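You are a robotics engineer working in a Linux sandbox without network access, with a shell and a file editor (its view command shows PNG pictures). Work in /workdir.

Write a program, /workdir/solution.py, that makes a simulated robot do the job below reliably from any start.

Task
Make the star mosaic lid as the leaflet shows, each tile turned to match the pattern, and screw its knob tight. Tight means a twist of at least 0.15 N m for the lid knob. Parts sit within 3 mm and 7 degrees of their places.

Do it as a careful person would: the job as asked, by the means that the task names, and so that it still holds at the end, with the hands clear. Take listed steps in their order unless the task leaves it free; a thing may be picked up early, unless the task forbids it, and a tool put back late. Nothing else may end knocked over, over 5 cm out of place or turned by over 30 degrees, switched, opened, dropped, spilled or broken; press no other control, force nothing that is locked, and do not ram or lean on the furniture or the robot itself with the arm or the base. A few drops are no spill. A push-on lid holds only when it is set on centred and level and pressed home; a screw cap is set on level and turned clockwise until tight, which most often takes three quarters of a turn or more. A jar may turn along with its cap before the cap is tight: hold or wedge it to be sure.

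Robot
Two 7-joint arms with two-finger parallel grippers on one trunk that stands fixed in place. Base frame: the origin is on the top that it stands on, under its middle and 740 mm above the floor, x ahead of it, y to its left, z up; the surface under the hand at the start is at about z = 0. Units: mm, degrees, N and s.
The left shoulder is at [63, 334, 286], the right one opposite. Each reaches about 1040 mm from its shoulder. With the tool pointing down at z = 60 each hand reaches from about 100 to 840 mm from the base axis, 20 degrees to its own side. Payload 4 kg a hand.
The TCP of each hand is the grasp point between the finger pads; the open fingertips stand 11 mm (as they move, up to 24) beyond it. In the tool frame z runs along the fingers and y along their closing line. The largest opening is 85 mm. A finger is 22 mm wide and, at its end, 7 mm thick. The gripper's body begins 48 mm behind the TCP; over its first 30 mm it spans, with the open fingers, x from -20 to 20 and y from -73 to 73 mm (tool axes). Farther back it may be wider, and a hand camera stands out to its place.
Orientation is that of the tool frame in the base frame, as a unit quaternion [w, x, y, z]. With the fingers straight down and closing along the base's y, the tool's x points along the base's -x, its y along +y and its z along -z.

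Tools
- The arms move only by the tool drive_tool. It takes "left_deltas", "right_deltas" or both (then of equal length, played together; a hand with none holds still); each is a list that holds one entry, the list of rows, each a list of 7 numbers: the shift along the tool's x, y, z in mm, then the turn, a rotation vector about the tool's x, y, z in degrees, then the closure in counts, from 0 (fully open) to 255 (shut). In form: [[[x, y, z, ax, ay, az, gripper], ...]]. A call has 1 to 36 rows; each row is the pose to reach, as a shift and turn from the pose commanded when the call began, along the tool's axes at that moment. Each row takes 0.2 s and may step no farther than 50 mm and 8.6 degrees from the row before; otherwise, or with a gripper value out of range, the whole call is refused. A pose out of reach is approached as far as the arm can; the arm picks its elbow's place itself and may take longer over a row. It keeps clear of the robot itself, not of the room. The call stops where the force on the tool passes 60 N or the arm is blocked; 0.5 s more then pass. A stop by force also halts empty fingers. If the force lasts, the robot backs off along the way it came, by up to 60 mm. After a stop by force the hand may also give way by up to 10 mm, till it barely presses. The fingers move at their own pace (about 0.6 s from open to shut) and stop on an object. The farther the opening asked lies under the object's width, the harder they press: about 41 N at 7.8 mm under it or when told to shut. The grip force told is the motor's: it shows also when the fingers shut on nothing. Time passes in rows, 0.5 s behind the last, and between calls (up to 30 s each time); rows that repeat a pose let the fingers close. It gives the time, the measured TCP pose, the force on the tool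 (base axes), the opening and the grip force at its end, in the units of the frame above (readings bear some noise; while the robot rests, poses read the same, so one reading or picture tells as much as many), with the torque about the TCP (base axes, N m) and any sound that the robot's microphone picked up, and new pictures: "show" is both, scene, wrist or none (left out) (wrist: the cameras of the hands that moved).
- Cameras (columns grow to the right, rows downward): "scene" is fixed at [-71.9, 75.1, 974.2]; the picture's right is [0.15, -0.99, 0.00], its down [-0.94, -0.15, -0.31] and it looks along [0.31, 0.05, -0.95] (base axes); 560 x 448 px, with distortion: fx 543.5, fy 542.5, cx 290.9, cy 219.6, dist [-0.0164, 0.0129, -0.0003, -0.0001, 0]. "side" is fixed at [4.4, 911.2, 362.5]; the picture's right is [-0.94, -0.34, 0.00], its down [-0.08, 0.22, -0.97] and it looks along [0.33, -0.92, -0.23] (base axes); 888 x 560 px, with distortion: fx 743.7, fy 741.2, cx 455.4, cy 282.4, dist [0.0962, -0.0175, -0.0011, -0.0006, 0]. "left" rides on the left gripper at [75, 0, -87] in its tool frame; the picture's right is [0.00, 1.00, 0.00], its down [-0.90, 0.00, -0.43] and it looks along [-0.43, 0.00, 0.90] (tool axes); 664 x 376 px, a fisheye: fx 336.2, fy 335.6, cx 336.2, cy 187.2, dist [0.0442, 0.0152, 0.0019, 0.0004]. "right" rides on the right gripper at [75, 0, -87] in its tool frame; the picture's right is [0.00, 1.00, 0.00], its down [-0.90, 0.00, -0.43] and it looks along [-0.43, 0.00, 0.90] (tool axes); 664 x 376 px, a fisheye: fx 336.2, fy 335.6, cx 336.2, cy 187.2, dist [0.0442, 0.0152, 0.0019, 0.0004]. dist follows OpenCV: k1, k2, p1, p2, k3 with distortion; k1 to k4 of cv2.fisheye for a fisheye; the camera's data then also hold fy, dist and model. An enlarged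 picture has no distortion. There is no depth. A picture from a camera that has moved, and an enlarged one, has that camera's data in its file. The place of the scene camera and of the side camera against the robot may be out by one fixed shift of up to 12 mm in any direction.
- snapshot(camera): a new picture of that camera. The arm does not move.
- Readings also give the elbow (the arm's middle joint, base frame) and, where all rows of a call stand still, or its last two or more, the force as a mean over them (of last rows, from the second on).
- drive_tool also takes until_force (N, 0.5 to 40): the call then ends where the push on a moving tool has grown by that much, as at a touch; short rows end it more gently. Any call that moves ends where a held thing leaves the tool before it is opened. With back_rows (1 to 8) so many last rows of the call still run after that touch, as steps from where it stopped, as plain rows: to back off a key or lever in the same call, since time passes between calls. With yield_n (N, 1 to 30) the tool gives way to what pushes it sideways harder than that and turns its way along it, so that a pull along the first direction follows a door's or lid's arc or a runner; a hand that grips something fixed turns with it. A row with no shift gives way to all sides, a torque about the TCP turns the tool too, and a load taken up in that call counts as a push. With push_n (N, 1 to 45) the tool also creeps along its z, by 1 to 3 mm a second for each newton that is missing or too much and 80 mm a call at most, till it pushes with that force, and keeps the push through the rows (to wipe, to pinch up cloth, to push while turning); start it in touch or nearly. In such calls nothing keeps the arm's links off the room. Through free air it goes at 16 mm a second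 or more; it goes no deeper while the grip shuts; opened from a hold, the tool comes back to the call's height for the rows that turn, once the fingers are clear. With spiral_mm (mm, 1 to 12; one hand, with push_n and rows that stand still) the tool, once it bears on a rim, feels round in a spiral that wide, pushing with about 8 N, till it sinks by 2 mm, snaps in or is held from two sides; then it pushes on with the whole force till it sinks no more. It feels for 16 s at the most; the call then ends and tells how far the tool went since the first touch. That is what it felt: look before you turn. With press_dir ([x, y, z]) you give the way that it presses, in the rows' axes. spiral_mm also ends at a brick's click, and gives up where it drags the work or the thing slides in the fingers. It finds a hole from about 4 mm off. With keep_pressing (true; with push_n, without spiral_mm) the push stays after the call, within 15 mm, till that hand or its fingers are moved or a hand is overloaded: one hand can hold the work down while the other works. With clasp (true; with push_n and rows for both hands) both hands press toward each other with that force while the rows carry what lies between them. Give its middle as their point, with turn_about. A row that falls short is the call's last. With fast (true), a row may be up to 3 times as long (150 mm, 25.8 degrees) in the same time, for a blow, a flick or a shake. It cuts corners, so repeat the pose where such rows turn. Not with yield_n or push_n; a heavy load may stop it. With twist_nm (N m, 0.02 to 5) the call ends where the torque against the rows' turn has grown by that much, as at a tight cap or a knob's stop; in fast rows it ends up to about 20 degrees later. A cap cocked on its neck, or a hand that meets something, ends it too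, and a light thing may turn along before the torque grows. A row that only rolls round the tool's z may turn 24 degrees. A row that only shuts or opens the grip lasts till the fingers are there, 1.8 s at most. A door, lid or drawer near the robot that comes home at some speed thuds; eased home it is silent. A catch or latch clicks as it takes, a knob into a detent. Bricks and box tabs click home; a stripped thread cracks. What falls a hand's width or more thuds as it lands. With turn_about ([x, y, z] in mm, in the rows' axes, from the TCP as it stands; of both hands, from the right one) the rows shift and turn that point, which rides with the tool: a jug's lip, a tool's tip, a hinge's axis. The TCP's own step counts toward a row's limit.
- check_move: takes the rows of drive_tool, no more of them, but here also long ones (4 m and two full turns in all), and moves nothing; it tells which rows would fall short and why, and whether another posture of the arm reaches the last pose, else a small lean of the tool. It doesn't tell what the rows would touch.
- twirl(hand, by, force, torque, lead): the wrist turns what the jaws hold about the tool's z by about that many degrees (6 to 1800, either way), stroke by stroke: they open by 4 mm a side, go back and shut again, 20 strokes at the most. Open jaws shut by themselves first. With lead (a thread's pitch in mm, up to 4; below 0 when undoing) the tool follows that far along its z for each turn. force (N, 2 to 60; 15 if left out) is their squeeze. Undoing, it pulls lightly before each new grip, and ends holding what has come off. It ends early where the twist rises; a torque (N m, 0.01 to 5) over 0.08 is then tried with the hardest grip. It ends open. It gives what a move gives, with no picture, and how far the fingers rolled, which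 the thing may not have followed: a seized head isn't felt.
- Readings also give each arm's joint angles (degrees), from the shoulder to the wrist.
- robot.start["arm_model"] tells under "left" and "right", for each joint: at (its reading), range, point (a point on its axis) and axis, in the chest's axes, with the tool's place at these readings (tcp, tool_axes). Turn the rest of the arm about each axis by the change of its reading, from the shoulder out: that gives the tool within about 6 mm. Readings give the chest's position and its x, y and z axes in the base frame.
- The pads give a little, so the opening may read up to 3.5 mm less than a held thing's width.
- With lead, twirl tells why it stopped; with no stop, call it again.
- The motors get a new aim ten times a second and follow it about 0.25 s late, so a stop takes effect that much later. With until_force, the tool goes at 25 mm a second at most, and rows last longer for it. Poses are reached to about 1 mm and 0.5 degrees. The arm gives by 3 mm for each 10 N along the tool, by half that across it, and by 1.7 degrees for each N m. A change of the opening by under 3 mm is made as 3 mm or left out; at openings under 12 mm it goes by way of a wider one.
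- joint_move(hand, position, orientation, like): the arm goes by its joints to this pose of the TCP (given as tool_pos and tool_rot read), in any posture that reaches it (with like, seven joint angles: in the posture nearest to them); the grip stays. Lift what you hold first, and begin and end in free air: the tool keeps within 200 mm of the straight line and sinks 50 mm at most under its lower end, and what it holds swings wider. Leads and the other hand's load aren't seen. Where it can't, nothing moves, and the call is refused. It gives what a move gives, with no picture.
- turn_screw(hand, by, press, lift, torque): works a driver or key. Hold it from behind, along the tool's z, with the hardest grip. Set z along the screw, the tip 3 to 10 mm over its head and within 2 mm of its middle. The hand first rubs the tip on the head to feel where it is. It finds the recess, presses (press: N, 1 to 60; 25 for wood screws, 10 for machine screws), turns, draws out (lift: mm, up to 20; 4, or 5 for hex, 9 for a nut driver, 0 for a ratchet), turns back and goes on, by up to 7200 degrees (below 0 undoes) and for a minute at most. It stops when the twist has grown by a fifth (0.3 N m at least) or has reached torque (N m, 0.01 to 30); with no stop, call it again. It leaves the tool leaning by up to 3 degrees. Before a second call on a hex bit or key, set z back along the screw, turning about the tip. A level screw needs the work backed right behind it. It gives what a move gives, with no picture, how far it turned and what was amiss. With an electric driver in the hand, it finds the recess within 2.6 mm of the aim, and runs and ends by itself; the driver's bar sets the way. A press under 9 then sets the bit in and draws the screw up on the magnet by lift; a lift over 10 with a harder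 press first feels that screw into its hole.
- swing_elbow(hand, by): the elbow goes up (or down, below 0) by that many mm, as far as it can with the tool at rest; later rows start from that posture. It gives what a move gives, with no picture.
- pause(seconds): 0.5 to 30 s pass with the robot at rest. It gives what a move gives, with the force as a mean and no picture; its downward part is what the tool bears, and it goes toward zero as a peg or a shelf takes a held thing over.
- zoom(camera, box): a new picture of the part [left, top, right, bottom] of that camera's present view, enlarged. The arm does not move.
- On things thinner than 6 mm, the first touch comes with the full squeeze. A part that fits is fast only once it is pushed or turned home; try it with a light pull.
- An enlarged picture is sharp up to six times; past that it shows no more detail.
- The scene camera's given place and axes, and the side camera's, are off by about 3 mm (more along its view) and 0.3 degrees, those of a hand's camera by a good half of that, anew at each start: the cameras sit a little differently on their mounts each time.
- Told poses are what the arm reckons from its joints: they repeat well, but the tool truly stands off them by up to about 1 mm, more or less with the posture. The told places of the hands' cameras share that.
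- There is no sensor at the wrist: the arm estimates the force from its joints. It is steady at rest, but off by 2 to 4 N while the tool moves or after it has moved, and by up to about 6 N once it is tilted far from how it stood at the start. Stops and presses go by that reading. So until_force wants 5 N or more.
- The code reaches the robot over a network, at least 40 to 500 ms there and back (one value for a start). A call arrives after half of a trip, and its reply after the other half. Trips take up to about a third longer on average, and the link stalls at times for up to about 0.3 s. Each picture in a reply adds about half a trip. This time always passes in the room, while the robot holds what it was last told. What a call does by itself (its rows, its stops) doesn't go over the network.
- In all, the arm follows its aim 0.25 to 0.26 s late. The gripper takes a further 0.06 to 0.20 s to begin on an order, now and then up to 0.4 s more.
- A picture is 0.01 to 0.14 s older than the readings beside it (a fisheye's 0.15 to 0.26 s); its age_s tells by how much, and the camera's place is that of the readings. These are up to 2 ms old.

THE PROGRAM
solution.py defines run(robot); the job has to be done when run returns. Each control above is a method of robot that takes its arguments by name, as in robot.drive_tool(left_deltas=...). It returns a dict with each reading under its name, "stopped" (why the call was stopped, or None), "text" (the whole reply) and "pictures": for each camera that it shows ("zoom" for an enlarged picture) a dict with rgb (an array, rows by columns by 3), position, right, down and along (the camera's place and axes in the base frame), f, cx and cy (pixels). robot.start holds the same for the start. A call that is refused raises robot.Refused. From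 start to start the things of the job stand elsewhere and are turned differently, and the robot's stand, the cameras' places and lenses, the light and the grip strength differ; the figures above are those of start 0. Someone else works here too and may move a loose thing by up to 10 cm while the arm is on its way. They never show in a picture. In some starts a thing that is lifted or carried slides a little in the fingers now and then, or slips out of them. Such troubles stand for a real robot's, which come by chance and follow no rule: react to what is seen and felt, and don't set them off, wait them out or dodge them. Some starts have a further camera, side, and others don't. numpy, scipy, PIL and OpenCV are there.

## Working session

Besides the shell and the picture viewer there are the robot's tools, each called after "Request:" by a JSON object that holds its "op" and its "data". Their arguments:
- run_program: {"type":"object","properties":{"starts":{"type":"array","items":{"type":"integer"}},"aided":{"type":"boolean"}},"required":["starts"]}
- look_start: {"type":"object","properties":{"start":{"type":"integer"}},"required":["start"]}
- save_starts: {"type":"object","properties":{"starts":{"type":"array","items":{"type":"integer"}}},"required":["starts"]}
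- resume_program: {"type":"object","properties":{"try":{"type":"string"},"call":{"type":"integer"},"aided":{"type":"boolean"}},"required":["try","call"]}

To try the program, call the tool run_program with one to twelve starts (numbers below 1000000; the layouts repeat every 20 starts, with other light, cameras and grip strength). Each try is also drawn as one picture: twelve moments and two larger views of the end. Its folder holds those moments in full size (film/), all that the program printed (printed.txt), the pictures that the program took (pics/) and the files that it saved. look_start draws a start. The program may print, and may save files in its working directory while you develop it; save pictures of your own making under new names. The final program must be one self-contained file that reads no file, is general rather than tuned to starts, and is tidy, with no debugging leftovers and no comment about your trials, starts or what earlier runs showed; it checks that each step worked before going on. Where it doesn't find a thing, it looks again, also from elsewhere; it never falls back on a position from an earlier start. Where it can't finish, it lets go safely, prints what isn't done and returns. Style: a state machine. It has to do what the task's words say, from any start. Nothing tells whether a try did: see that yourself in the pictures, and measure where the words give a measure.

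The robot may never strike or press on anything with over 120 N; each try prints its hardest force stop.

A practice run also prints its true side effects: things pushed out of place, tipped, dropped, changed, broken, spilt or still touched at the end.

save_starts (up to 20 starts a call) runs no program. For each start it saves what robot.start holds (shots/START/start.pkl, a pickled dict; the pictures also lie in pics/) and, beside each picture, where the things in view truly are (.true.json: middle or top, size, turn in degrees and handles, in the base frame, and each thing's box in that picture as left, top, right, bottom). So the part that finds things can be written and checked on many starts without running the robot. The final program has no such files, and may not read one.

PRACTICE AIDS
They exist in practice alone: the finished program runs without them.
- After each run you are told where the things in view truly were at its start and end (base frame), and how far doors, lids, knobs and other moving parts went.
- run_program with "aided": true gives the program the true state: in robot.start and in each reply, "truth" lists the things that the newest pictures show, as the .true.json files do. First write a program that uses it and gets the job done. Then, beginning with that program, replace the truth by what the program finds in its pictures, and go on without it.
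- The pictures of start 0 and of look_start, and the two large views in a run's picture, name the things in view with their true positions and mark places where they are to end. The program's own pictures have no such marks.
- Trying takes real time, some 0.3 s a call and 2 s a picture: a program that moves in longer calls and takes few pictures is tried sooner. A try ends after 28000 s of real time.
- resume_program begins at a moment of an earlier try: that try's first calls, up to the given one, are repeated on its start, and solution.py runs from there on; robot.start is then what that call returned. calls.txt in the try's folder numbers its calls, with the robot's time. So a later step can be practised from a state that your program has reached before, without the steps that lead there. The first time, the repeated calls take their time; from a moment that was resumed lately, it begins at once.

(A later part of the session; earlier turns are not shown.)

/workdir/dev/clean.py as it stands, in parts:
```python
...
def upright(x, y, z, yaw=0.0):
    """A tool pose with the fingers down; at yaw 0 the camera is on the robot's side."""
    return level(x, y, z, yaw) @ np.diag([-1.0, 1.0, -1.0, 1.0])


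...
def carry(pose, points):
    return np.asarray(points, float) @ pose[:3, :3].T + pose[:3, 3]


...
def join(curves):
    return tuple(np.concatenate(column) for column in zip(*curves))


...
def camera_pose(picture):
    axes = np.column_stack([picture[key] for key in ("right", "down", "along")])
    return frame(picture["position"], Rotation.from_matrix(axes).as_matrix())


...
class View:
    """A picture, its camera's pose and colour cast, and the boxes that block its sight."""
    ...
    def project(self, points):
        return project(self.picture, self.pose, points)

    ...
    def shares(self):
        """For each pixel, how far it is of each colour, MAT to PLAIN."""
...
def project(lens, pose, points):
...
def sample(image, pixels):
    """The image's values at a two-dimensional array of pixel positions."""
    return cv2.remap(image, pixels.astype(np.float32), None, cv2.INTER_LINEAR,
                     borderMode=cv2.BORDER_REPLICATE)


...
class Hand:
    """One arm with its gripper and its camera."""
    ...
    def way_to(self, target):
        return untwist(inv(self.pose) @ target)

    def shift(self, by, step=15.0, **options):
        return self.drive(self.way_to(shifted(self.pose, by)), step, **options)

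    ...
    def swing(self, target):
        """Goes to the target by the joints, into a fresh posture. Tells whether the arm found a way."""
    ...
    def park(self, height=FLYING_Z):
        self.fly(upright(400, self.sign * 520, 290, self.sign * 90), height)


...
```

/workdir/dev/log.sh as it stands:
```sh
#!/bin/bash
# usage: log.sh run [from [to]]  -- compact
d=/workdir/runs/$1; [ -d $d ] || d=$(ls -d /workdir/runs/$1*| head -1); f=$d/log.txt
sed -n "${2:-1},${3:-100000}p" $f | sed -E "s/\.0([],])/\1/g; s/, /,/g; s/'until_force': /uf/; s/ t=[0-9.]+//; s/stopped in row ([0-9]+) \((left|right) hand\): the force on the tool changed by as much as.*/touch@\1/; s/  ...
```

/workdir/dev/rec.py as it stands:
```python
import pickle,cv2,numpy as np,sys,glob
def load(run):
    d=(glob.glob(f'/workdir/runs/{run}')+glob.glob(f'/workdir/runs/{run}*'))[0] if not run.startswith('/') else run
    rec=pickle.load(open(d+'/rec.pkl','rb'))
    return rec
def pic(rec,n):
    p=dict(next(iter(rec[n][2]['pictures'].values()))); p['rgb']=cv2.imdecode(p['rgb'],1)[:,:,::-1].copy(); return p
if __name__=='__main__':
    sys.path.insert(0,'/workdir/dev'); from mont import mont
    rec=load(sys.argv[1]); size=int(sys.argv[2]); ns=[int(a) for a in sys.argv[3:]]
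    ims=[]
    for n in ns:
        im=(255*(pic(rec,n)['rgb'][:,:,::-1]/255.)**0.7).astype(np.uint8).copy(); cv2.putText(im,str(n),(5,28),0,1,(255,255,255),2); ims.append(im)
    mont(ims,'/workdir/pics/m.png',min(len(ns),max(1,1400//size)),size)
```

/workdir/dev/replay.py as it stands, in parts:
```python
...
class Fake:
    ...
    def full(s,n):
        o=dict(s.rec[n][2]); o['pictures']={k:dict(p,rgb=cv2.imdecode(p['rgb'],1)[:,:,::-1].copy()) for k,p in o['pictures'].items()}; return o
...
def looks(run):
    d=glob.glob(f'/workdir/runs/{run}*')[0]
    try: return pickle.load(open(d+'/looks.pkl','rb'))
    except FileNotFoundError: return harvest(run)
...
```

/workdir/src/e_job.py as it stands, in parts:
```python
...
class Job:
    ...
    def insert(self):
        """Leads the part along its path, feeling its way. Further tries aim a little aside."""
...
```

```bash
cd /workdir && for s in 0 7 18 9; do echo "== $s"; W=200 dev/log.sh 016_start$s | grep -E "^[A-Z]|STOP|RAISED|hunt|rescue|fit|REFUSED|zoom" | grep -v touch@ | sed -n '/SEEK collar/,$p' | awk '/^LOCATE/{n++} n<2' | grep -v -E "n=1 .*e=0.[5-9].* c=(0.[89]|1)" | tail -22 | cut -c1-150; done
```

```text
== 0
SEEK collar
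 #518 zoom left
 fit collar n=9 lid:[134.52 34.94 -12.72 -0.03 -0.03 0.12] vs guess:[-0.05 0.14 -1.18 -0.02 0. 0. ] e=0.81 c=0.99
GRASP collar
BRING collar
 #525 zoom left
 fit collar n=63 lid:[ 0.41 0.4 39.1 -1.02 0.37 0.42] vs guess:[-0.15 -0.44 -0.4 -1.18 0.41 -0.02] e=0.95 c=0.96
INSERT collar
CHECK collar
 #535 zoom left
 fit collar n=25 lid:[ 0.37 -0.02 13.59 -1.24 -0.06 -0. ] vs guess:[ 0.37 -0.02 -0.41 -1.24 -0.06 -0. ] e=0.84 c=0.98
 fit centre tile n=1 lid:[-0.14 -0.54 0.81 1.34 -0.36 -0.44] vs guess:[ 0.05 -0.44 0.25 1.16 -0.38 -0.32] e=0.61 c=0.76
 fit centre tile n=25 lid:[ 0.26 -2.61 1.2 0.3 0.84 0.02] vs guess:[ 0.26 -2.61 1.2 0.3 0.84 0.02] e=0.61 c=0.78
 fit point tile n=25 lid:[ -31.3 1.47 -2.63 -2.36 1.88 -179.94] vs guess:[ 1. -1.47 -2.63 -1.2 -1.5 0.04] e=0.75 c=0.95
 #540 zoom left
 fit centre tile n=1 lid:[-0.08 -0.11 0.37 -0.3 0.59 -0.31] vs guess:[ 0.11 -0.01 -0.19 -0.47 0.57 -0.19] e=0.75 c=0.77
 fit centre tile n=25 lid:[-0.1 -0.12 0.34 -0.31 0.61 -0.31] vs guess:[-0.1 -0.12 0.34 -0.31 0.61 -0.31] e=0.75 c=0.77
 #545 zoom left
 fit centre tile n=1 lid:[-0.31 -0.12 0.41 -0.28 -0.23 -0.25] vs guess:[-0.12 -0.02 -0.15 -0.45 -0.25 -0.13] e=0.69 c=0.76
 fit centre tile n=25 lid:[-0.26 -0.14 0.34 -0.31 -0.31 -0.23] vs guess:[-0.26 -0.14 0.34 -0.31 -0.31 -0.23] e=0.69 c=0.77
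LOCATE centre tile
 hunt centre tile about [272. 125.] mid=[130.77 88.19 46.46] x=[ 0.18 0.64 -0.75] up=[-0.51 -0.59 -0.63] score=0.35 (5.5s)
== 7
LOCATE centre tile
 hunt centre tile about [272. 26.] mid=[155.48 -1.65 46.38] x=[ 0.63 -0.05 -0.77] up=[-0.77 -0.15 -0.62] score=0.17 (5.6s)
SURVEY centre tile
 hunt centre tile about [ 302. -175.] mid=[ 473.66 -285.33 47.18] x=[-0.21 -0.85 0.48] up=[ 0.38 -0.52 -0.76] score=0.15 (5.0s)
 hunt centre tile about [302. 25.] mid=[152.65 18.14 33.8 ] x=[-0. 1. 0.02] up=[-0.05 0.02 -1. ] score=0.05 (5.2s)
 hunt centre tile about [302. 225.] mid=[475.24 338.61 41.17] x=[ 0.71 -0.7 0.03] up=[ 0.4 0.38 -0.83] score=0.17 (5.6s)
SURVEY centre tile
 hunt centre tile about [ 303. -174.] mid=[ 467.65 -286.42 50.32] x=[ 0.16 0.81 -0.56] up=[ 0.83 -0.42 -0.37] score=0.14 (5.9s)
 hunt centre tile about [302. 26.] mid=[152.31 98.17 36.12] x=[-0.01 1. 0.02] up=[-0. 0.02 -1. ] score=0.05 (5.8s)
 hunt centre tile about [302. 226.] mid=[471. 339.88 50.19] x=[-0.52 0.31 -0.8 ] up=[ 0.82 0.45 -0.36] score=0.17 (5.8s)
SURVEY centre tile
 hunt centre tile about [ 302. -175.] mid=[ 473.23 -287.05 47.95] x=[-0.5 -0.18 -0.84] up=[ 0.8 -0.46 -0.38] score=0.14 (5.3s)
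 hunt centre tile about [302. 25.] mid=[150.79 98.04 44.17] x=[ 0.04 -0.82 -0.58] up=[-0.36 0.53 -0.77] score=0.05 (5.1s)
 hunt centre tile about [302. 225.] mid=[412.93 351.21 39.15] x=[0.7 0.51 0.5 ] up=[ 0.41 0.28 -0.87] score=0.16 (5.7s)
SURVEY centre tile
 hunt centre tile about [ 303. -174.] mid=[ 473.33 -287.5 45.47] x=[0.94 0.23 0.26] up=[ 0.35 -0.67 -0.66] score=0.15 (5.9s)
 hunt centre tile about [302. 26.] mid=[150.66 141.41 43.51] x=[ 0.02 -0.79 -0.61] up=[-0.32 0.58 -0.75] score=0.05 (7.0s)
 hunt centre tile about [302. 226.] mid=[458.33 342.49 44.24] x=[-0.86 0.5 -0.15] up=[ 0.51 0.78 -0.36] score=0.16 (9.8s)
SURVEY centre tile
 hunt centre tile about [ 302. -175.] mid=[472.15 -70.31 46.84] x=[0.39 0.13 0.91] up=[ 0.92 -0.13 -0.38] score=0.58 (5.7s)
 hunt centre tile about [302. 25.] mid=[152.34 59.05 37.34] x=[-0.03 0.98 -0.2 ] up=[-0.12 -0.2 -0.97] score=0.06 (5.6s)
 hunt centre tile about [302. 225.] mid=[475.43 339.53 45.09] x=[-0.24 -0.25 -0.94] up=[ 0.58 0.74 -0.34] score=0.17 (5.8s)
== 18
 fit collar n=9 lid:[134.23 36.7 -13.52 -0.03 0.01 0.43] vs guess:[-0.33 0.23 -1.21 -0.02 0. 0. ] e=0.88 c=1.00
GRASP collar
BRING collar
 #546 zoom left
 fit collar n=63 lid:[-0.38 -1.29 39.19 -0.87 0.95 0.23] vs guess:[-0.19 -0.89 0.19 -0.86 0.79 -0.04] e=0.92 c=0.98
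INSERT collar
CHECK collar
 #558 zoom left
 fit collar n=25 lid:[ 0.16 -0.5 13.52 -1.17 0.16 0. ] vs guess:[ 0.16 -0.5 -0.48 -1.17 0.16 0. ] e=0.80 c=1.00
 fit centre tile n=1 lid:[-0.04 -0.06 0.47 2.63 -0.3 -0.3 ] vs guess:[0.3 0.22 0.81 2.23 0.45 0. ] e=0.60 c=0.77
 fit centre tile n=25 lid:[ 0.46 0.47 1.64 0.37 0.16 -0.15] vs guess:[ 0.46 0.47 1.64 0.37 0.16 -0.15] e=0.61 c=0.79
 #563 zoom left
 fit centre tile n=25 lid:[-0.12 -0.22 0.19 -0.48 0.57 -0.34] vs guess:[-0.12 -0.22 0.19 -0.48 0.57 -0.34] e=0.75 c=0.80
 #568 zoom left
 fit centre tile n=1 lid:[ 0.01 -0.05 0.08 -0.36 -0.82 -0.15] vs guess:[ 0.34 0.23 0.42 -0.76 -0.07 0.18] e=0.66 c=0.79
 fit centre tile n=25 lid:[-0.02 -0.04 0.12 -0.42 -0.67 -0.2 ] vs guess:[-0.02 -0.04 0.12 -0.42 -0.67 -0.2 ] e=0.66 c=0.79
LOCATE centre tile
 hunt centre tile about [322. -26.] mid=[197.22 -79.95 43.85] x=[-0.76 -0.53 0.36] up=[-0.13 -0.42 -0.9 ] score=0.15 (6.0s)
SURVEY centre tile
 hunt centre tile about [ 353. -224.] mid=[ 530.58 -132.54 45.22] x=[-0.64 -0.28 -0.72] up=[ 0.54 0.5 -0.68] score=0.66 (5.5s)
 hunt centre tile about [352. -24.] mid=[200.51 81.67 37.43] x=[-0.04 0.99 0.12] up=[-0.23 0.11 -0.97] score=0.08 (5.5s)
 hunt centre tile about [351. 176.] mid=[490.32 304.4 39.98] x=[0.68 0.49 0.54] up=[ 0.42 0.35 -0.84] score=0.28 (6.1s)
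== 9
 hunt corner tile about [242. 5.] mid=[241.79 3.88 45.95] x=[ 0.01 1. -0.03] up=[0.09 0.03 1. ] score=0.88 (5.9s)
PRESS near left corner tile
CHECK near left corner tile
 #579 zoom right
 fit corner tile n=25 lid:[-26.3 34.07 -0.87 -0.69 -0.22 89.82] vs guess:[ 3.77 -4. -0.87 -0.58 0.3 -0.17] e=0.79 c=0.98
 fit centre tile n=1 lid:[-1.02 0.16 2. -0.44 0.62 -0.73] vs guess:[-0.37 -0.76 1.14 0.01 -0.6 0.98] e=0.47 c=1.00
 fit centre tile n=25 lid:[-2.99 0.74 0.87 -0.29 0.38 -0.78] vs guess:[-2.99 0.74 0.87 -0.29 0.38 -0.78] e=0.77 c=1.00
 fit point tile n=1 lid:[-0.09 28.87 1.74 0.3 1.5 91.87] vs guess:[-0.75 -0.63 1.38 1.17 0.21 0.82] e=0.59 c=0.79
 fit point tile n=25 lid:[ 0.53 30.59 -0.54 -1.09 -0.24 89.91] vs guess:[ 0.29 -0.53 -0.54 -0.84 0.54 -0.09] e=0.63 c=0.80
 fit frame bar n=1 lid:[-53.72 -8.39 -1.71 0.77 0.57 -89.2 ] vs guess:[-0.06 0.06 -1.45 -0.02 0.66 -0.06] e=0.38 c=0.84
 fit frame bar n=25 lid:[-52.3 -6.87 -0.45 1.37 -0.82 -90.08] vs guess:[-0.25 0.3 -0.45 1.39 0.35 -0.09] e=0.87 c=0.99
 fit collar n=1 lid:[-0.44 1.15 14.38 -0.32 -0.07 0. ] vs guess:[ 0. 0. -0. -0. -0. 0.] e=0.00 c=0.00
 fit collar n=25 lid:[-3.3 -3.3 14. 0. -0. 0. ] vs guess:[-3.3 -3.3 0. 0. -0. 0. ] e=0.00 c=0.00
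 #584 zoom right
 fit corner tile n=25 lid:[-29.41 30.42 0.12 -0.43 -0.52 90.27] vs guess:[ 0.12 -0.89 0.12 -0.6 -0.06 0.27] e=0.84 c=1.00
 fit point tile n=1 lid:[-1.42 29.32 -0.86 0.39 1.02 90.53] vs guess:[-0.25 0.69 -1.21 0.92 -0.14 -0.52] e=0.57 c=0.63
 fit point tile n=25 lid:[ 0.3 30.47 -0.24 0.79 -0.01 89.98] vs guess:[ 0.17 -0.3 -0.24 0.5 -0.51 -0.01] e=0.76 c=0.86
 fit collar n=1 lid:[-0.44 1.15 14.38 -0.32 -0.07 0. ] vs guess:[-0. 0. 0. -0. -0. -0.] e=0.00 c=0.00
 fit collar n=25 lid:[-3.3 -3.3 14. 0. 0. -0. ] vs guess:[-3.3 -3.3 0. 0. 0. -0. ] e=0.00 c=0.00
 #589 zoom right
 fit collar n=1 lid:[-0.44 1.15 14.38 -0.32 -0.07 0. ] vs guess:[-0. 0. 0. 0. -0. -0.] e=0.00 c=0.00
 fit collar n=25 lid:[-3.3 -3.3 14. -0. -0. -0. ] vs guess:[-3.3 -3.3 -0. -0. -0. -0. ] e=0.00 c=0.00
```

```bash
cd /workdir && for d in runs/016*; do echo "== $d"; grep -E "^[A-Z]|RAISED|STOP.*(60|held thing)" $d/log.txt | sed -E 's/ (tile|bar)$//; s/^([A-Z_]+) .*/\1/; s/.*RAISED ([A-Za-z]+).*/!\1/; s/.*STOP.*held thing.*//; s/.*STOP.*/!FORCE/' | tr '\n' ' ' | sed -E 's/SEEK GRASP BRING INSERT CHECK/./g; s/  +/ /g' | cut -c1-900; echo; done
```

```text
== runs/016_start0
FIND_BLANK SURVEY SEEK GRASP BRING !Slipped RECOVER LOCATE . . . . . . . . . LOCATE PRESS CHECK . . . . . LOCATE LOCATE RESCUE LOCATE RESCUE LOCATE RESCUE !Obstructed BACK_OFF SURVEY LOCATE LOCATE SURVEY LOCATE RESCUE LOCATE RESCUE LOCATE LOCATE SURVEY LOCATE LOCATE LOCATE SURVEY LOCATE RESCUE !Obstructed BACK_OFF SURVEY LOCATE !GiveUp FINISH 

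== runs/016_start1
FIND_BLANK SURVEY . . . . . . SEEK . . LOCATE PRESS CHECK LOCATE PRESS CHECK LOCATE RESCUE LOCATE RESCUE LOCATE RESCUE LOCATE RESCUE LOCATE RESCUE LOCATE RESCUE !GiveUp FINISH 

== runs/016_start17
FIND_BLANK SURVEY . . . . . . . SEEK GRASP BRING !Slipped RECOVER LOCATE RESCUE SET_DOWN LOCATE . SEEK GRASP BRING INSERT !Slipped RECOVER LOCATE RESCUE LOCATE RESCUE LOCATE RESCUE LOCATE RESCUE LOCATE RESCUE LOCATE RESCUE !GiveUp FINISH 

== runs/016_start18
FIND_BLANK SURVEY . . . . . SEEK GRASP BRING INSERT BRING INSERT BRING INSERT BRING INSERT BRING INSERT BRING INSERT CHECK SEEK GRASP BRING !Slipped RECOVER LOCATE SEEK . . . . . . . . LOCATE SURVEY LOCATE LOCATE SURVEY LOCATE LOCATE LOCATE SURVEY LOCATE LOCATE LOCATE SURVEY LOCATE RESCUE !Obstructed BACK_OFF SURVEY LOCATE RESCUE !Obstructed BACK_OFF SURVEY LOCATE LOCATE LOCATE SURVEY LOCATE !GiveUp FINISH 

== runs/016_start2
FIND_BLANK SURVEY . . . . . . . . LOCATE PRESS CHECK . . . . . . SEEK GRASP BRING INSERT SCREW CHECK FINISH 

== runs/016_start4
FIND_BLANK SURVEY . . . . . . . . LOCATE PRESS CHECK LOCATE PRESS CHECK LOCATE RESCUE LOCATE RESCUE LOCATE RESCUE LOCATE RESCUE LOCATE RESCUE LOCATE RESCUE !GiveUp FINISH 

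== runs/016_start5
FIND_BLANK SURVEY . . . . SEEK GRASP BRING !Slipped RECOVER LOCATE . . . . . . . . . . SEEK GRASP BRING INSERT SCREW CHECK FINISH 

== runs/016_start6
FIND_BLANK SURVEY . . . . . . . . LOCATE PRESS CHECK . . . . . . SEEK GRASP BRING INSERT SCREW CHECK FINISH 

== runs/016_start7
FIND_BLANK SURVEY . . . . . . SEEK GRASP BRING !Slipped RECOVER LOCATE SEEK GRASP RESCUE SET_DOWN LOCATE . . SEEK GRASP BRING !Slipped RECOVER LOCATE SEEK GRASP BRING !Slipped RECOVER LOCATE SEEK GRASP RESCUE SET_DOWN LOCATE RESCUE SET_DOWN LOCATE . SEEK GRASP BRING !Slipped RECOVER LOCATE RESCUE SET_DOWN LOCATE . . . . . LOCATE SURVEY SURVEY SURVEY SURVEY SURVEY LOCATE RESCUE !Obstructed BACK_OFF SURVEY SURVEY SURVEY !GiveUp FINISH 

== runs/016_start9
FIND_BLANK SURVEY . . . . SEEK !Obstructed BACK_OFF SURVEY . . . . SEEK SURVEY . . . . . . SEEK GRASP BRING INSERT SCREW CHECK LOCATE PRESS CHECK LOCATE SURVEY SEEK SURVEY SEEK SURVEY SURVEY SEEK SURVEY SEEK SURVEY SURVEY SEEK SURVEY !GiveUp FINISH 
```

```bash
cd /workdir && for d in runs/016*; do echo "== $d"; awk '/RAISED Slipped/{p=1} /^CHECK/{p=0} p' $d/log.txt | grep -E "^[A-Z]|hunt|RAISED|rescue opt" | grep -v -E "^(RECOVER|INSERT|BRING|GRASP)" | sed -E 's/ \([0-9.]+s\)//; s/  +/ /g' | cut -c1-140 | head -34; done
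```

```text
== runs/016_start0
 RAISED Slipped [293.08 256.45 86.76]
LOCATE far bar
 hunt frame bar about [293. 256.] mid=[299. 237.47 45.69] x=[-0.02 -1. 0.02] up=[-0.14 0.02 0.99] score=1.18
SEEK far bar
== runs/016_start1
== runs/016_start17
 RAISED Slipped [292.55 -1.88 78.6 ]
LOCATE far left corner tile
 hunt corner tile about [293. -2.] mid=[291.81 34.22 58.93] x=[ 0.99 -0.13 -0.02] up=[0.03 0.09 1. ] score=1.76
RESCUE far left corner tile
 rescue options 244
SET_DOWN far left corner tile
LOCATE far left corner tile
 hunt corner tile about [350. 126.] mid=[350.58 125.46 33.22] x=[1. 0.02 0. ] up=[-0. 0.03 1. ] score=1.69
SEEK far left corner tile
 RAISED Slipped [301.26 -9.37 78.7 ]
LOCATE far right corner tile
 hunt corner tile about [301. -9.] mid=[301.19 -9.77 46.34] x=[-0.03 -1. -0.09] up=[ 0.06 -0.09 0.99] score=1.52
RESCUE far right corner tile
 rescue options 0
LOCATE far right corner tile
 hunt corner tile about [301. -10.] mid=[301.16 -9.93 45.76] x=[-0.01 -1. -0.03] up=[ 0.03 -0.03 1. ] score=1.53
RESCUE far right corner tile
 rescue options 0
LOCATE far right corner tile
 hunt corner tile about [301. -10.] mid=[301.41 -9.78 45.81] x=[ 0.01 -1. -0.01] up=[ 0.02 -0.01 1. ] score=1.52
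RESCUE far right corner tile
 rescue options 0
LOCATE far right corner tile
 hunt corner tile about [301. -10.] mid=[301.24 -9.49 46.02] x=[-0.01 -1. -0.09] up=[ 0.07 -0.1 0.99] score=1.53
RESCUE far right corner tile
 rescue options 0
LOCATE far right corner tile
 hunt corner tile about [301. -9.] mid=[301.54 -10.19 45.44] x=[-0.03 -1. 0. ] up=[ 0.03 -0. 1. ] score=1.50
RESCUE far right corner tile
 rescue options 0
LOCATE far right corner tile
 hunt corner tile about [302. -10.] mid=[301.28 -10.18 45.54] x=[ 0.01 -1. 0.02] up=[0.02 0.02 1. ] score=1.52
RESCUE far right corner tile
 rescue options 0
== runs/016_start18
 RAISED Slipped [ 274.8 -154.89 78.5 ]
LOCATE near point tile
 hunt point tile about [ 275. -155.] mid=[ 277.85 -138.05 33.01] x=[-0.21 0.98 -0.01] up=[-0.02 0.01 1. ] score=1.35
SEEK near point tile
SEEK near point tile
== runs/016_start2
== runs/016_start4
== runs/016_start5
 RAISED Slipped [ 332.64 -236. 79. ]
LOCATE left point tile
 hunt point tile about [ 333. -236.] mid=[ 331.93 -209.68 33.22] x=[ 0.31 -0.95 -0. ] up=[-0. -0. 1.] score=1.25
SEEK left point tile
== runs/016_start6
== runs/016_start7
 RAISED Slipped [212.78 -94.52 79.11]
LOCATE near point tile
 hunt point tile about [213. -95.] mid=[220.28 -63.14 33.03] x=[-0.51 0.86 -0.05] up=[-0.03 0.04 1. ] score=1.42
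SEEK near point tile
RESCUE near point tile
 rescue options 360
SET_DOWN near point tile
LOCATE near point tile
 hunt point tile about [ 272. -159.] mid=[ 272.45 -159.11 33.37] x=[ 0.01 -1. -0.05] up=[ 0.01 -0.05 1. ] score=1.29
SEEK near point tile
 RAISED Slipped [ 337.86 -176.13 78.66]
LOCATE far right corner tile
 hunt corner tile about [ 338. -176.] mid=[ 334.7 -153.77 32.92] x=[ 0.67 -0.74 -0.01] up=[ 0.01 -0.01 1. ] score=1.78
SEEK far right corner tile
 RAISED Slipped [316.26 -74.74 78.56]
LOCATE far right corner tile
 hunt corner tile about [316. -75.] mid=[319.21 -77.79 33.35] x=[ 0.64 -0.77 -0.01] up=[0.03 0.01 1. ] score=1.79
SEEK far right corner tile
RESCUE far right corner tile
 rescue options 356
SET_DOWN far right corner tile
LOCATE far right corner tile
 hunt corner tile about [ 292. -114.] mid=[ 292.86 -113.87 33.57] x=[ 0.7 -0.72 -0.02] up=[ 0.01 -0.02 1. ] score=1.74
RESCUE far right corner tile
 rescue options 642
SET_DOWN far right corner tile
LOCATE far right corner tile
 hunt corner tile about [ 292. -114.] mid=[ 291.32 -114.22 33.12] x=[ 0.71 -0.7 -0. ] up=[0.02 0.02 1. ] score=1.75
SEEK far right corner tile
 RAISED Slipped [296.77 -22.77 78.5 ]
LOCATE near left corner tile
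 hunt corner tile about [297. -23.] mid=[276.33 -12.65 58.8 ] x=[-0.81 0.59 0.04] up=[-0.01 -0.09 1. ] score=1.13
RESCUE near left corner tile
 rescue options 693
== runs/016_start9
```

```bash
cd /workdir && W=210 dev/log.sh 016_start18 | sed -n '/BRING right point/,/CHECK right point/p' | head -48;  W=210 dev/log.sh 016_start9 | grep -B14 -A3 "RAISED Obstr"; for s in 0 18; do W=260 dev/log.sh 016_start$s | grep -E "STOP" | grep -v -E "touch@|held thing"; done
```

```text
BRING right point tile
 #215 r n=4 d=[0,-0.1,-52,-0,0,0,255] -> p=[331.5,-285.8,110] F=[0.8,-0.5,-1.7] w=30.0 j=[-18,20,-34,133,20,33,59]
 #216 r n=10 d=[228.3,-10.6,0.2,-0.2,0,0.1,255] -> p=[320.7,-57,109.9] F=[1.3,0.1,-1.4] w=30.0 j=[24,29,-30,115,22,41,22]
 #218 zoom right
 fit point tile n=63 lid:[ -1.33 -33.01 39.41 0.64 0.24 -90. ] vs guess:[-0.31 0.04 -0.9 0.01 0.33 -0.13] e=0.84 c=0.92
 lid moved [-0.02 -0.19 0. 0. -0. 0.17] e=0.70
INSERT right point tile
 #219 r n=20 d=[-0.2,0.6,39.3,0,-0,-0,255] {uf9.0} -> p=[321.4,-57.3,71.6] F=[0.9,-0.3,1.2] w=30.0 j=[27,34,-27,117,26,34,18]
 #220 r n=2 d=[-0.3,-0.3,0.6,0.1,-0.1,-0,255] -> p=[321.2,-57.5,71.7] F=[1.6,0.5,2] w=30.0 j=[27,34,-27,118,26,34,18]
 #221 r n=2 d=[-0.1,-0.2,0.7,0.2,-0.2,-0.1,255] -> p=[321.2,-57.6,71.6] F=[1.2,0,4.5] w=30.0 j=[27,34,-27,117,26,35,19]
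 #222 r n=2 d=[-0,-0.2,0.6,-0.1,-0.1,-0.2,255] -> p=[321.1,-57.6,71.6] F=[0.9,0.3,5.1] w=30.0 j=[26,34,-27,117,26,35,19]
 #223 r n=2 d=[-0,-0.1,0.6,-0.1,-0.1,0.2,255] -> p=[321.1,-57.6,71.5] F=[0.8,-0.1,7.7] w=30.0 j=[26,34,-27,117,26,35,19]
 #224 r n=3 d=[2.1,0,0,0,0,0,255] {uf9.0} -> p=[321.1,-57.5,71.6] F=[-0.2,-3.6,8.7] w=30.0 j=[27,34,-27,117,26,35,19]
 #225 r n=5 d=[0,-0,4.7,0,0,0,255] {uf9.0} -> p=[320.3,-56.7,71.4] F=[0.1,-1.1,0.7] w=30.0 j=[27,34,-27,117,26,35,19] STOP touch@5
BRING right point tile
 #226 r n=3 d=[0,-0.1,-38.4,-0,-0,-0,255] -> p=[320.7,-55.5,110.1] F=[0.8,-0.5,-1.7] w=30.0 j=[24,30,-30,115,22,42,22]
 #227 r n=1 d=[-2.1,0.3,0.3,-0.2,0.3,-0,255] -> p=[320.3,-57.6,109.7] F=[0.9,0.5,-1.8] w=30.0 j=[24,29,-30,115,22,41,22]
 #229 zoom right
 fit point tile n=63 lid:[ -1.5 -32.92 38.98 0.41 0.27 -90.14] vs guess:[-0.3 0.03 -0.93 -0.01 0.36 -0.11] e=0.84 c=0.93
 lid moved [-0.15 -0.1 0. -0. 0. -0.04] e=0.72
INSERT right point tile
 #230 r n=20 d=[-0.2,0.5,38.9,-0,-0,0,255] {uf9.0} -> p=[321.4,-57.8,71.5] F=[0.9,-0.6,2.8] w=30.0 j=[27,34,-27,117,26,35,19]
 #231 r n=2 d=[0.1,-0.5,0.6,0.1,-0.1,0.1,255] -> p=[321.5,-57.8,71.5] F=[0.8,-0.7,3.2] w=30.0 j=[27,34,-27,117,26,35,19]
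 #232 r n=2 d=[0.1,-0.6,0.6,0.1,-0.1,0.1,255] -> p=[321.2,-57.7,71.5] F=[2.4,-0.9,5] w=30.0 j=[27,34,-27,118,26,34,18]
 #233 r n=2 d=[-0,-0.3,0.6,0.2,-0.1,0.1,255] -> p=[321.1,-57.6,71.5] F=[2.5,-2.4,6.9] w=30.0 j=[27,34,-27,117,26,35,18]
 #234 r n=2 d=[-0.1,-0.2,0.6,0,0.1,-0.3,255] -> p=[320.9,-57.5,71.5] F=[2.1,-2.3,6.4] w=30.0 j=[27,34,-27,118,26,35,19]
 #235 r n=3 d=[2.1,0,-0,0,0,0,255] {uf9.0} -> p=[320.6,-57,71.3] F=[1.6,-3.9,7.2] w=30.0 j=[27,34,-27,117,26,35,18]
 #236 r n=5 d=[0,-0,4.7,0,-0,0,255] {uf9.0} -> p=[320.3,-56.6,71.3] F=[0.7,-0.7,0.2] w=30.0 j=[27,34,-27,117,26,35,18] STOP touch@5
BRING right point tile
 #237 r n=3 d=[-0.1,-0,-38.5,-0,0,0,255] -> p=[319.8,-55.9,110.1] F=[0.3,-0.2,-1.8] w=30.0 j=[24,29,-30,115,22,41,22]
 #238 r n=1 d=[-1.8,1,0.3,0,0.2,0.1,255] -> p=[320.5,-57.7,109.8] F=[0.4,0.1,-1.6] w=30.0 j=[24,29,-30,115,22,41,22]
 #240 zoom right
 fit point tile n=63 lid:[ -1.3 -32.87 38.74 0.14 0.77 -89.94] vs guess:[-0.26 0.03 -0.97 -0. 0.34 -0.1 ] e=0.84 c=0.92
 lid moved [-0.02 0.26 0. 0. 0. 0.05] e=0.71
INSERT right point tile
 #241 r n=20 d=[-0.8,0.6,38.7,0,0,-0,255] {uf9.0} -> p=[321.6,-58.7,71.3] F=[0,-0.3,2.2] w=30.0 j=[26,34,-27,117,26,35,20]
 #242 r n=2 d=[0.3,-0.6,0.4,-0.3,-0.1,0,255] -> p=[320.7,-58.1,71.3] F=[0.8,-0.4,3.3] w=30.0 j=[27,34,-26,117,26,35,19]
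 #243 r n=3 d=[2.1,0,-0,0,-0,0,255] {uf9.0} -> p=[320.5,-56.8,71.5] F=[0.1,-1.9,3.8] w=30.0 j=[27,34,-26,117,26,35,19]
 #244 r n=5 d=[0,-0,4.7,0,-0,-0,255] {uf9.0} -> p=[320.2,-56.8,71.5] F=[0.1,-1.2,0.5] w=30.0 j=[27,34,-26,117,26,35,19] STOP touch@5
BRING right point tile
 #245 r n=3 d=[-0.2,0.1,-38.3,0,-0,-0,255] -> p=[320.6,-56.2,109.8] F=[0.4,-0.5,-1.6] w=30.0 j=[24,29,-30,115,22,41,22]
 #246 r n=1 d=[-1.3,0.2,0,0.1,0.1,0.1,255] -> p=[321,-57.6,109.2] F=[0.5,0,-0.6] w=30.0 j=[24,29,-30,115,22,41,22]
 #248 zoom right
 fit point tile n=63 lid:[ -0.53 -33.18 38.52 0.21 0.06 -89.97] vs guess:[-0.28 0.03 -0.88 0.01 0.27 -0.09] e=0.84 c=0.93
 lid moved [-0.02 -0.05 0. 0. -0. -0. ] e=0.73
INSERT right point tile
 #249 r n=20 d=[0.1,0.6,38.4,0,-0,0,255] {uf9.0} -> p=[321.7,-56.9,71.3] F=[0.6,-0.4,1.3] w=30.0 j=[27,34,-26,117,26,35,19]
 #250 r n=2 d=[-0.5,-0,0.4,0.1,0.1,0.1,255] -> p=[321.7,-57.2,71.3] F=[0.1,0.3,3.1] w=30.0 j=[27,34,-27,117,25,35,19]
 fit point tile n=25 lid:[30.06 -1.29 -0.9 0.58 1.19 -0.62] vs guess:[-0.24 -1.29 -0.9 0.58 1.19 -0.62] e=0.83 c=1.00
 fit frame bar n=1 lid:[53.27 6.95 -0.6 -0.62 -1.88 89.86] vs guess:[-0.15 -0.61 -0.38 -1.47 -0.15 0.25] e=0.78 c=1.00
 fit frame bar n=1 lid:[ -7.64 52.59 -0.61 -0.81 -1.05 -179.57] vs guess:[ 0.07 0.02 -0.33 -0.05 -0.02 -0.13] e=0.91 c=1.00
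 fit centre tile n=1 lid:[-0.2 0.26 -0.57 0.32 -0.49 -0.69] vs guess:[-0.26 -0.06 -0.4 -0.09 0.12 -0.1 ] e=0.81 c=0.98
SEEK left point tile
 #177 r n=2 d=[-0,-0.1,-51.5,0,-0,-0,0] -> p=[271.8,-25.3,175.9] F=[0.8,1.2,-0.8] w=84.8 j=[29,22,-34,111,15,52,-71]
 #178 r JOINT -> p=[400.2,-519.8,289.2] j=[-43,13,-18,95,4,72,115] like=[-49,32,-30,105,22,48,99] 
 REFUSED joint_move it found no way there; nothing moved
 #179 l JOINT -> p=[420.2,116.8,299.8] j=[19,17,-16,89,5,75,145] like=[11,32,-30,105,22,48,129] 
 REFUSED joint_move it found no way there; nothing moved
 #180 l JOINT -> p=[419.9,117.1,359.8] j=[28,14,-3,80,1,86,59] like=[11,32,-30,105,22,48,39] 
 REFUSED joint_move it found no way there; nothing moved
 #181 l JOINT -> p=[420.1,116.9,329.8] j=[34,15,4,85,-1,80,-119] like=[11,32,-30,105,22,48,-141] 
 REFUSED joint_move it found no way there; nothing moved
 RAISED Obstructed the left hand does not get to its aim
BACK_OFF left point tile
 #182 l n=3 d=[-0.1,0,-30,0,-0,-0,0] -> p=[420.2,116.9,360.9] F=[-1.3,0.3,0.9] w=85.1 j=[34,14,4,80,-1,86,-119]
SURVEY left point tile
 #946 l n=2 d=[20.6,-5.3,49.5,-1.6,-3,-2.2,0] -> p=[560.4,306.9,166.6] F=[-2.5,1.6,2.8] w=84.8 j=[6,43,2,71,2,80,3] STOP stopped in row 2 (left hand): the arm was blocked (hand on something outside); the commanded pose is now the measured one
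```

```bash
cd /workdir && for s in 9 2; do echo "== $s"; W=170 dev/log.sh 016_start$s | grep -E "^[A-Z]|JOINT|REFUSED" | grep -B2 -A2 -E "JOINT -> p=\[2[01][0-9.]*,-1[45]" | head -30; done; python3 - <<'EOF'
import sys; sys.path.insert(0,'/workdir/dev')
from rec import load
import numpy as np
r=load('016_start9')
m=r[0][2]['arm_model']
import pprint; pprint.pprint(m['left'],width=200,compact=True)
EOF
for s in 0 18; do grep -n -E "force|60|blocked" runs/016_start$s/log.txt | grep -E "STOP|JOINT" | grep -v "changed by as much" | grep -E "stopped|blocked" | grep -v "held thing" | cut -c1-300; done
```

```text
== 9
CHECK right point tile
SEEK near point tile
 #255 l JOINT -> p=[212.3,-151,175.5] j=[59,35,-22,85,14,62,5] like=[52,32,-30,105,22,48,-3] 
GRASP near point tile
BRING near point tile
== 2
CHECK right point tile
SEEK near point tile
 #241 l JOINT -> p=[209.9,-150.7,175.2] j=[59,35,-22,86,14,62,5] like=[53,32,-30,105,22,48,-4] 
GRASP near point tile
BRING near point tile
{'at': [10.02, 35.07, -30.97, 67.82, 17.35, 81.5, 141.13],
 'axis': [[0.0, 0.0, -1.0], [0.1739, 0.9848, 0.0], [0.5658, -0.0999, 0.8184], [0.5638, 0.7712, -0.2956], [0.7707, -0.6199, -0.1472], [0.6267, 0.7793, -0.0008], [0.0, -0.0009, -1.0]],
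 'point': [[60.0, 330.0, -128.3], [60.9, 335.3, 0.0], [181.1, 320.5, 172.2], [296.5, 294.6, 346.3], [453.6, 160.5, 317.5], [535.1, 94.7, 301.9], [535.0, 94.4, 134.4]],
 'range': [[-175.0, 175.0], [-126.0, 126.0], [-175.0, 175.0], [2.0, 145.0], [-175.0, 175.0], [-117.0, 117.0], [-175.0, 175.0]],
 'slides': [False, False, False, False, False, False, False],
 'tcp': [535.0, 94.2, -7.6],
 'tool_axes': [[-1.0, -0.0011, 0.0], [-0.0011, 1.0, -0.0009], [0.0, -0.0009, -1.0]]}
1084:  #813 t=1682.3 l JOINT -> p=[599.2, 364.7, 199.3] j=[-11, 32, -10, 84, 5, 58, -78] like=[-25, 32, -30, 105, 22, 48, 167] stopped (left hand): the force on the tool passed its limit at 60 N (the readings are from after the stop); the commanded pose is now the measured one
1104:  #823 t=1744.1 l JOINT -> p=[602.3, 393.8, 202.2] j=[-9, 32, -3, 83, 0, 57, 97] like=[-26, 32, -30, 105, 22, 48, 78] stopped (left hand): the force on the tool passed its limit at 60 N (the readings are from after the stop); the commanded pose is now the measured one
1325:  #946 t=2052.4 l n=2 d=[20.6, -5.3, 49.5, -1.6, -3.0, -2.2, 0.0]  -> p=[560.4, 306.9, 166.6] F=[-2.5, 1.6, 2.8] w=84.8 j=[6, 43, 2, 71, 2, 80, 3] STOP stopped in row 2 (left hand): the arm was blocked (hand on something outside); the commanded pose is now the measured one
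978:  #724 t=1676.6 r JOINT -> p=[645.4, -108.9, 196.4] j=[24, 45, 6, 59, -3, 72, 90] like=[1, 32, -30, 105, 22, 48, 138] stopped (right hand): the force on the tool passed its limit at 61 N (the readings are from after the stop); the commanded pose is now the measured one
1444:  #977 t=2416.0 r JOINT -> p=[642.2, 14.0, 198.3] j=[35, 58, 18, 32, -16, 90, -116] like=[10, 32, -30, 105, 22, 48, -139] stopped (right hand): the force on the tool passed its limit at 60 N (the readings are from after the stop); the commanded pose is now the measured one
```

View /workdir/runs/016_start18/film.png

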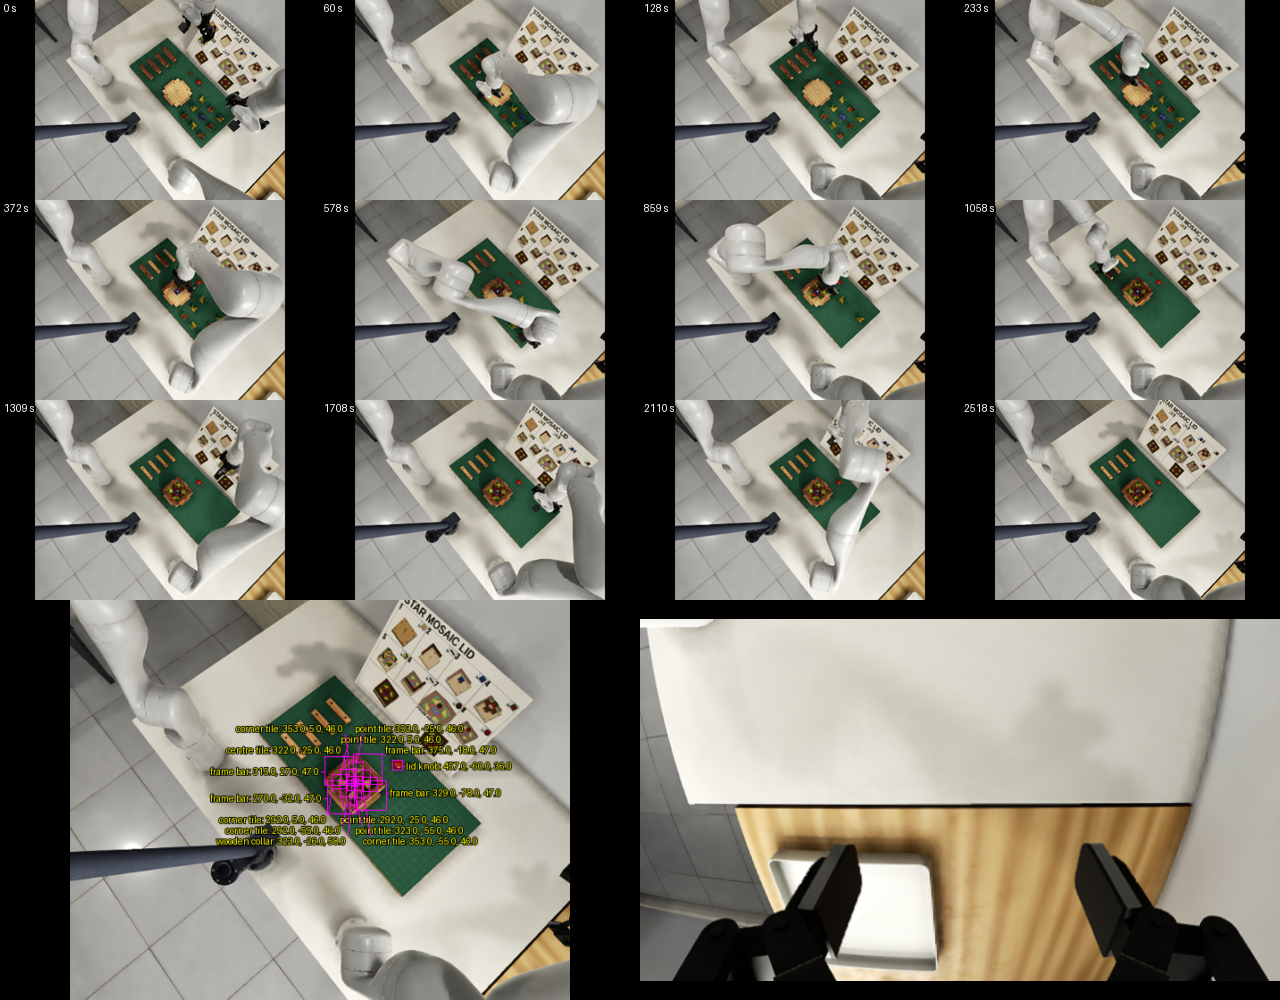

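```bash
cd /workdir && cat dev/clean.py > solution.py && cat >> solution.py <<'EOF'

def run(robot):
    L, R = Hand(robot, 'left'), Hand(robot, 'right')
    for h in (L, R):
        h.shift((330 - h.pose[0, 3], 0, 300 - h.pose[2, 3]), 45.0); h.park()
    out = open('out.txt', 'w'); seen = set()
    for h, pts in ((L, [(212, -150), (212, -218), (180, -100), (180, 0), (180, 100), (217, 180), (217, 330), (250, 330)]), (R, [(212, -150), (212, -218), (212, -286), (262, -286), (212, -100), (212, -68), (180, 0)])):
        for x, y in pts:
            for z in (175, 55):
                line = ''
                for yaw in range(0, 360, 45):
                    t = upright(x, y, z, yaw)
                    w = h.way_to(t)
                    r = robot.check_move(**{f'{h.side}_deltas': [[[*map(float, w), 0]]]})
                    txt = r['text'].replace('\n', ' ')
                    key = ''.join(c for c in txt if not c.isdigit())
                    if key not in seen: seen.add(key); print('NEW', len(seen), h.side, x, y, z, yaw, txt[:400], file=out)
                    line += ' ' + str(sorted(seen, key=list(seen).index) and abs(hash(key)) % 97)
                print(h.side, x, y, z, line, file=out)
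    for h, pts in ((L, [(212, -150), (212, -218), (180, -100), (180, 0)]), (R, [(212, -150), (212, -100), (212, -218), (180, 0)])):
        for x, y in pts:
            line = ''
            for yaw in range(0, 360, 45):
                line += f' {yaw}:{int(h.swing(upright(x, y, 175, yaw)))}'
            print('SWING', h.side, x, y, line, file=out)
        h.park()
EOF
```

```text
(no output)
```

Request:
{"op": "run_program", "data": {"starts": [9], "aided": true}}

```text
start 9: the program ran to its end; ended at 335 s after 310 calls; force stops 0; side effects: none; picture: runs/017_start9/film.png
truly, at the start (base frame, mm): frame bar middle [217.0, 180.0, 44.0], turned -90.0 degrees; frame bar middle [275.0, 180.0, 44.0], turned -90.0 degrees; frame bar middle [333.0, 180.0, 44.0], turned -90.0 degrees; frame bar middle [391.0, 180.0, 44.0], turned -90.0 degrees; centre tile middle [282.0, -218.0, 34.0], turned -90.0 degrees; point tile middle [212.0, -150.0, 34.0], turned 0.0 degrees; point tile middle [212.0, -286.0, 34.0], turned -90.0 degrees; point tile middle [282.0, -286.0, 34.0], turned -180.0 degrees; point tile middle [352.0, -218.0, 34.0], turned -90.0 degrees; corner tile middle [212.0, -218.0, 34.0], turned 90.0 degrees; corner tile middle [282.0, -150.0, 34.0], turned 0.0 degrees; corner tile middle [352.0, -150.0, 34.0], turned -90.0 degrees; corner tile middle [352.0, -286.0, 34.0], turned 0.0 degrees; wooden collar middle [407.0, 10.0, 32.0], turned -90.0 degrees; lid knob middle [407.0, -60.0, 36.0], turned -90.0 degrees; mosaic lid leaflet middle [585.0, -39.0, 133.0], turned -91.0 degrees
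truly, at the end (base frame, mm): frame bar middle [217.0, 180.0, 44.0], turned -90.0 degrees; frame bar middle [275.0, 180.0, 44.0], turned -90.0 degrees; frame bar middle [333.0, 180.0, 44.0], turned -90.0 degrees; frame bar middle [391.0, 180.0, 44.0], turned -90.0 degrees; centre tile middle [282.0, -218.0, 34.0], turned -90.0 degrees; point tile middle [212.0, -150.0, 34.0], turned 0.0 degrees; point tile middle [212.0, -286.0, 34.0], turned -90.0 degrees; point tile middle [282.0, -286.0, 34.0], turned -180.0 degrees; point tile middle [352.0, -218.0, 34.0], turned -90.0 degrees; corner tile middle [212.0, -218.0, 34.0], turned 90.0 degrees; corner tile middle [282.0, -150.0, 34.0], turned 0.0 degrees; corner tile middle [352.0, -150.0, 34.0], turned -90.0 degrees; corner tile middle [352.0, -286.0, 34.0], turned 0.0 degrees; wooden collar middle [407.0, 10.0, 32.0], turned -90.0 degrees; lid knob middle [407.0, -60.0, 36.0], turned -90.0 degrees
```

```bash
cd /workdir && cat runs/017_start9/out.txt | cut -c1-420
```

```text
NEW 1 left 212 -150 175 0 every row is in reach
left 212 -150 175  3 3 3 3 3 3 3 3
left 212 -150 55  3 3 3 3 3 3 3 3
left 212 -218 175  3 3 3 3 3 3 3 3
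left 212 -218 55  3 3 3 3 3 3 3 3
left 180 -100 175  3 3 3 3 3 3 3 3
left 180 -100 55  3 3 3 3 3 3 3 3
left 180 0 175  3 3 3 3 3 3 3 3
left 180 0 55  3 3 3 3 3 3 3 3
left 180 100 175  3 3 3 3 3 3 3 3
left 180 100 55  3 3 3 3 3 3 3 3
left 217 180 175  3 3 3 3 3 3 3 3
left 217 180 55  3 3 3 3 3 3 3 3
left 217 330 175  3 3 3 3 3 3 3 3
NEW 2 left 217 330 55 0 left hand would fall short: row 1 (row 1: joint 4 at its end (1 is at the shoulder); short by 74.0 mm and 18.0 degrees; no clear posture reaches the last pose from here; it does with the tool turned by [0.0, 15.0, 0.0] degrees about the base axes)
left 217 330 55  70 70 70 70 70 70 70 70
left 250 330 175  3 3 3 3 3 3 3 3
NEW 3 left 250 330 55 0 left hand would fall short: row 1 (row 1: joint 4 at its end (1 is at the shoulder); short by 40.0 mm and 10.0 degrees; no clear posture reaches the last pose from here; it does with the tool turned by [-11.0, 11.0, 0.0] degrees about the base axes)
left 250 330 55  56 56 56 56 56 70 70 56
right 212 -150 175  3 3 3 3 3 3 3 3
right 212 -150 55  3 3 3 3 3 3 3 3
right 212 -218 175  3 3 3 3 3 3 3 3
NEW 4 right 212 -218 55 0 right hand would fall short: row 1 (row 1: joint 4 at its end (1 is at the shoulder); short by 92.0 mm and 19.0 degrees; no clear posture reaches the last pose from here; it does with the tool turned by [-15.0, 0.0, 0.0] degrees about the base axes)
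NEW 5 right 212 -218 55 270 right hand would fall short: row 1 (row 1: joint 4 at its end (1 is at the shoulder); short by 92.0 mm and 0.0 degrees; no clear posture reaches the last pose from here; it does with the tool turned by [0.0, 15.0, 0.0] degrees about the base axes)
right 212 -218 55  59 59 59 59 59 59 20 59
right 212 -286 175  3 3 3 3 3 3 3 3
right 212 -286 55  59 59 59 59 59 59 20 59
right 262 -286 175  3 3 3 3 3 3 3 3
right 262 -286 55  59 59 59 59 59 20 20 59
right 212 -100 175  3 3 3 3 3 3 3 3
right 212 -100 55  3 3 3 3 3 3 3 3
right 212 -68 175  3 3 3 3 3 3 3 3
right 212 -68 55  3 3 3 3 3 3 3 3
right 180 0 175  3 3 3 3 3 3 3 3
right 180 0 55  3 3 3 3 3 3 3 3
SWING left 212 -150  0:1 45:1 90:1 135:1 180:1 225:1 270:1 315:1
SWING left 212 -218  0:1 45:1 90:1 135:1 180:1 225:1 270:1 315:1
SWING left 180 -100  0:1 45:1 90:1 135:1 180:1 225:1 270:1 315:1
SWING left 180 0  0:1 45:1 90:1 135:1 180:1 225:1 270:1 315:1
SWING right 212 -150  0:1 45:1 90:1 135:1 180:1 225:1 270:1 315:1
SWING right 212 -100  0:1 45:1 90:1 135:1 180:1 225:1 270:1 315:1
SWING right 212 -218  0:1 45:1 90:1 135:1 180:1 225:1 270:1 315:1
SWING right 180 0  0:1 45:1 90:1 135:1 180:1 225:1 270:1 315:1
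```

```bash
cd /workdir && cat > dev/mat.py <<'EOF'
import sys,pickle,glob,json; sys.path.insert(0,'dev')
import clean as m, numpy as np, cv2
from rec import load,pic
for run in ['016_start0','016_start18','016_start4','016_start9']:
    rec=load(run); n=[i for i,r in enumerate(rec) if r[0]=='snapshot' and r[1].get('camera')=='scene'][0]
    p=pic(rec,n); v=m.View(p,m.camera_pose(p)); L=pickle.load(open(f'runs/{run}/looks.pkl','rb')); lid=L[-1]['lid']
    xs=np.arange(-200,300,1.); ys=np.arange(-420,400,1.)
    g=np.dstack([*np.meshgrid(xs,ys,indexing='ij'),np.full((len(xs),len(ys)),-12.)])
    sh=m.sample(v.shares()[...,m.MAT]+v.shares()[...,m.GREEN],v.project(m.carry(lid,g)))>0.5
    rows=np.nonzero(sh.mean(1)>0.4)[0]; cols=np.nonzero(sh.mean(0)>0.25)[0]
    print(run,xs[rows[[0,-1]]],ys[cols[[0,-1]]])
EOF
python3 dev/mat.py
```

```text
016_start0 [-107.  184.] [-303.  306.]
016_start18 [-94. 201.] [-300.  317.]
016_start4 [-108.  183.] [-302.  308.]
016_start9 [-94. 199.] [-303.  308.]
```

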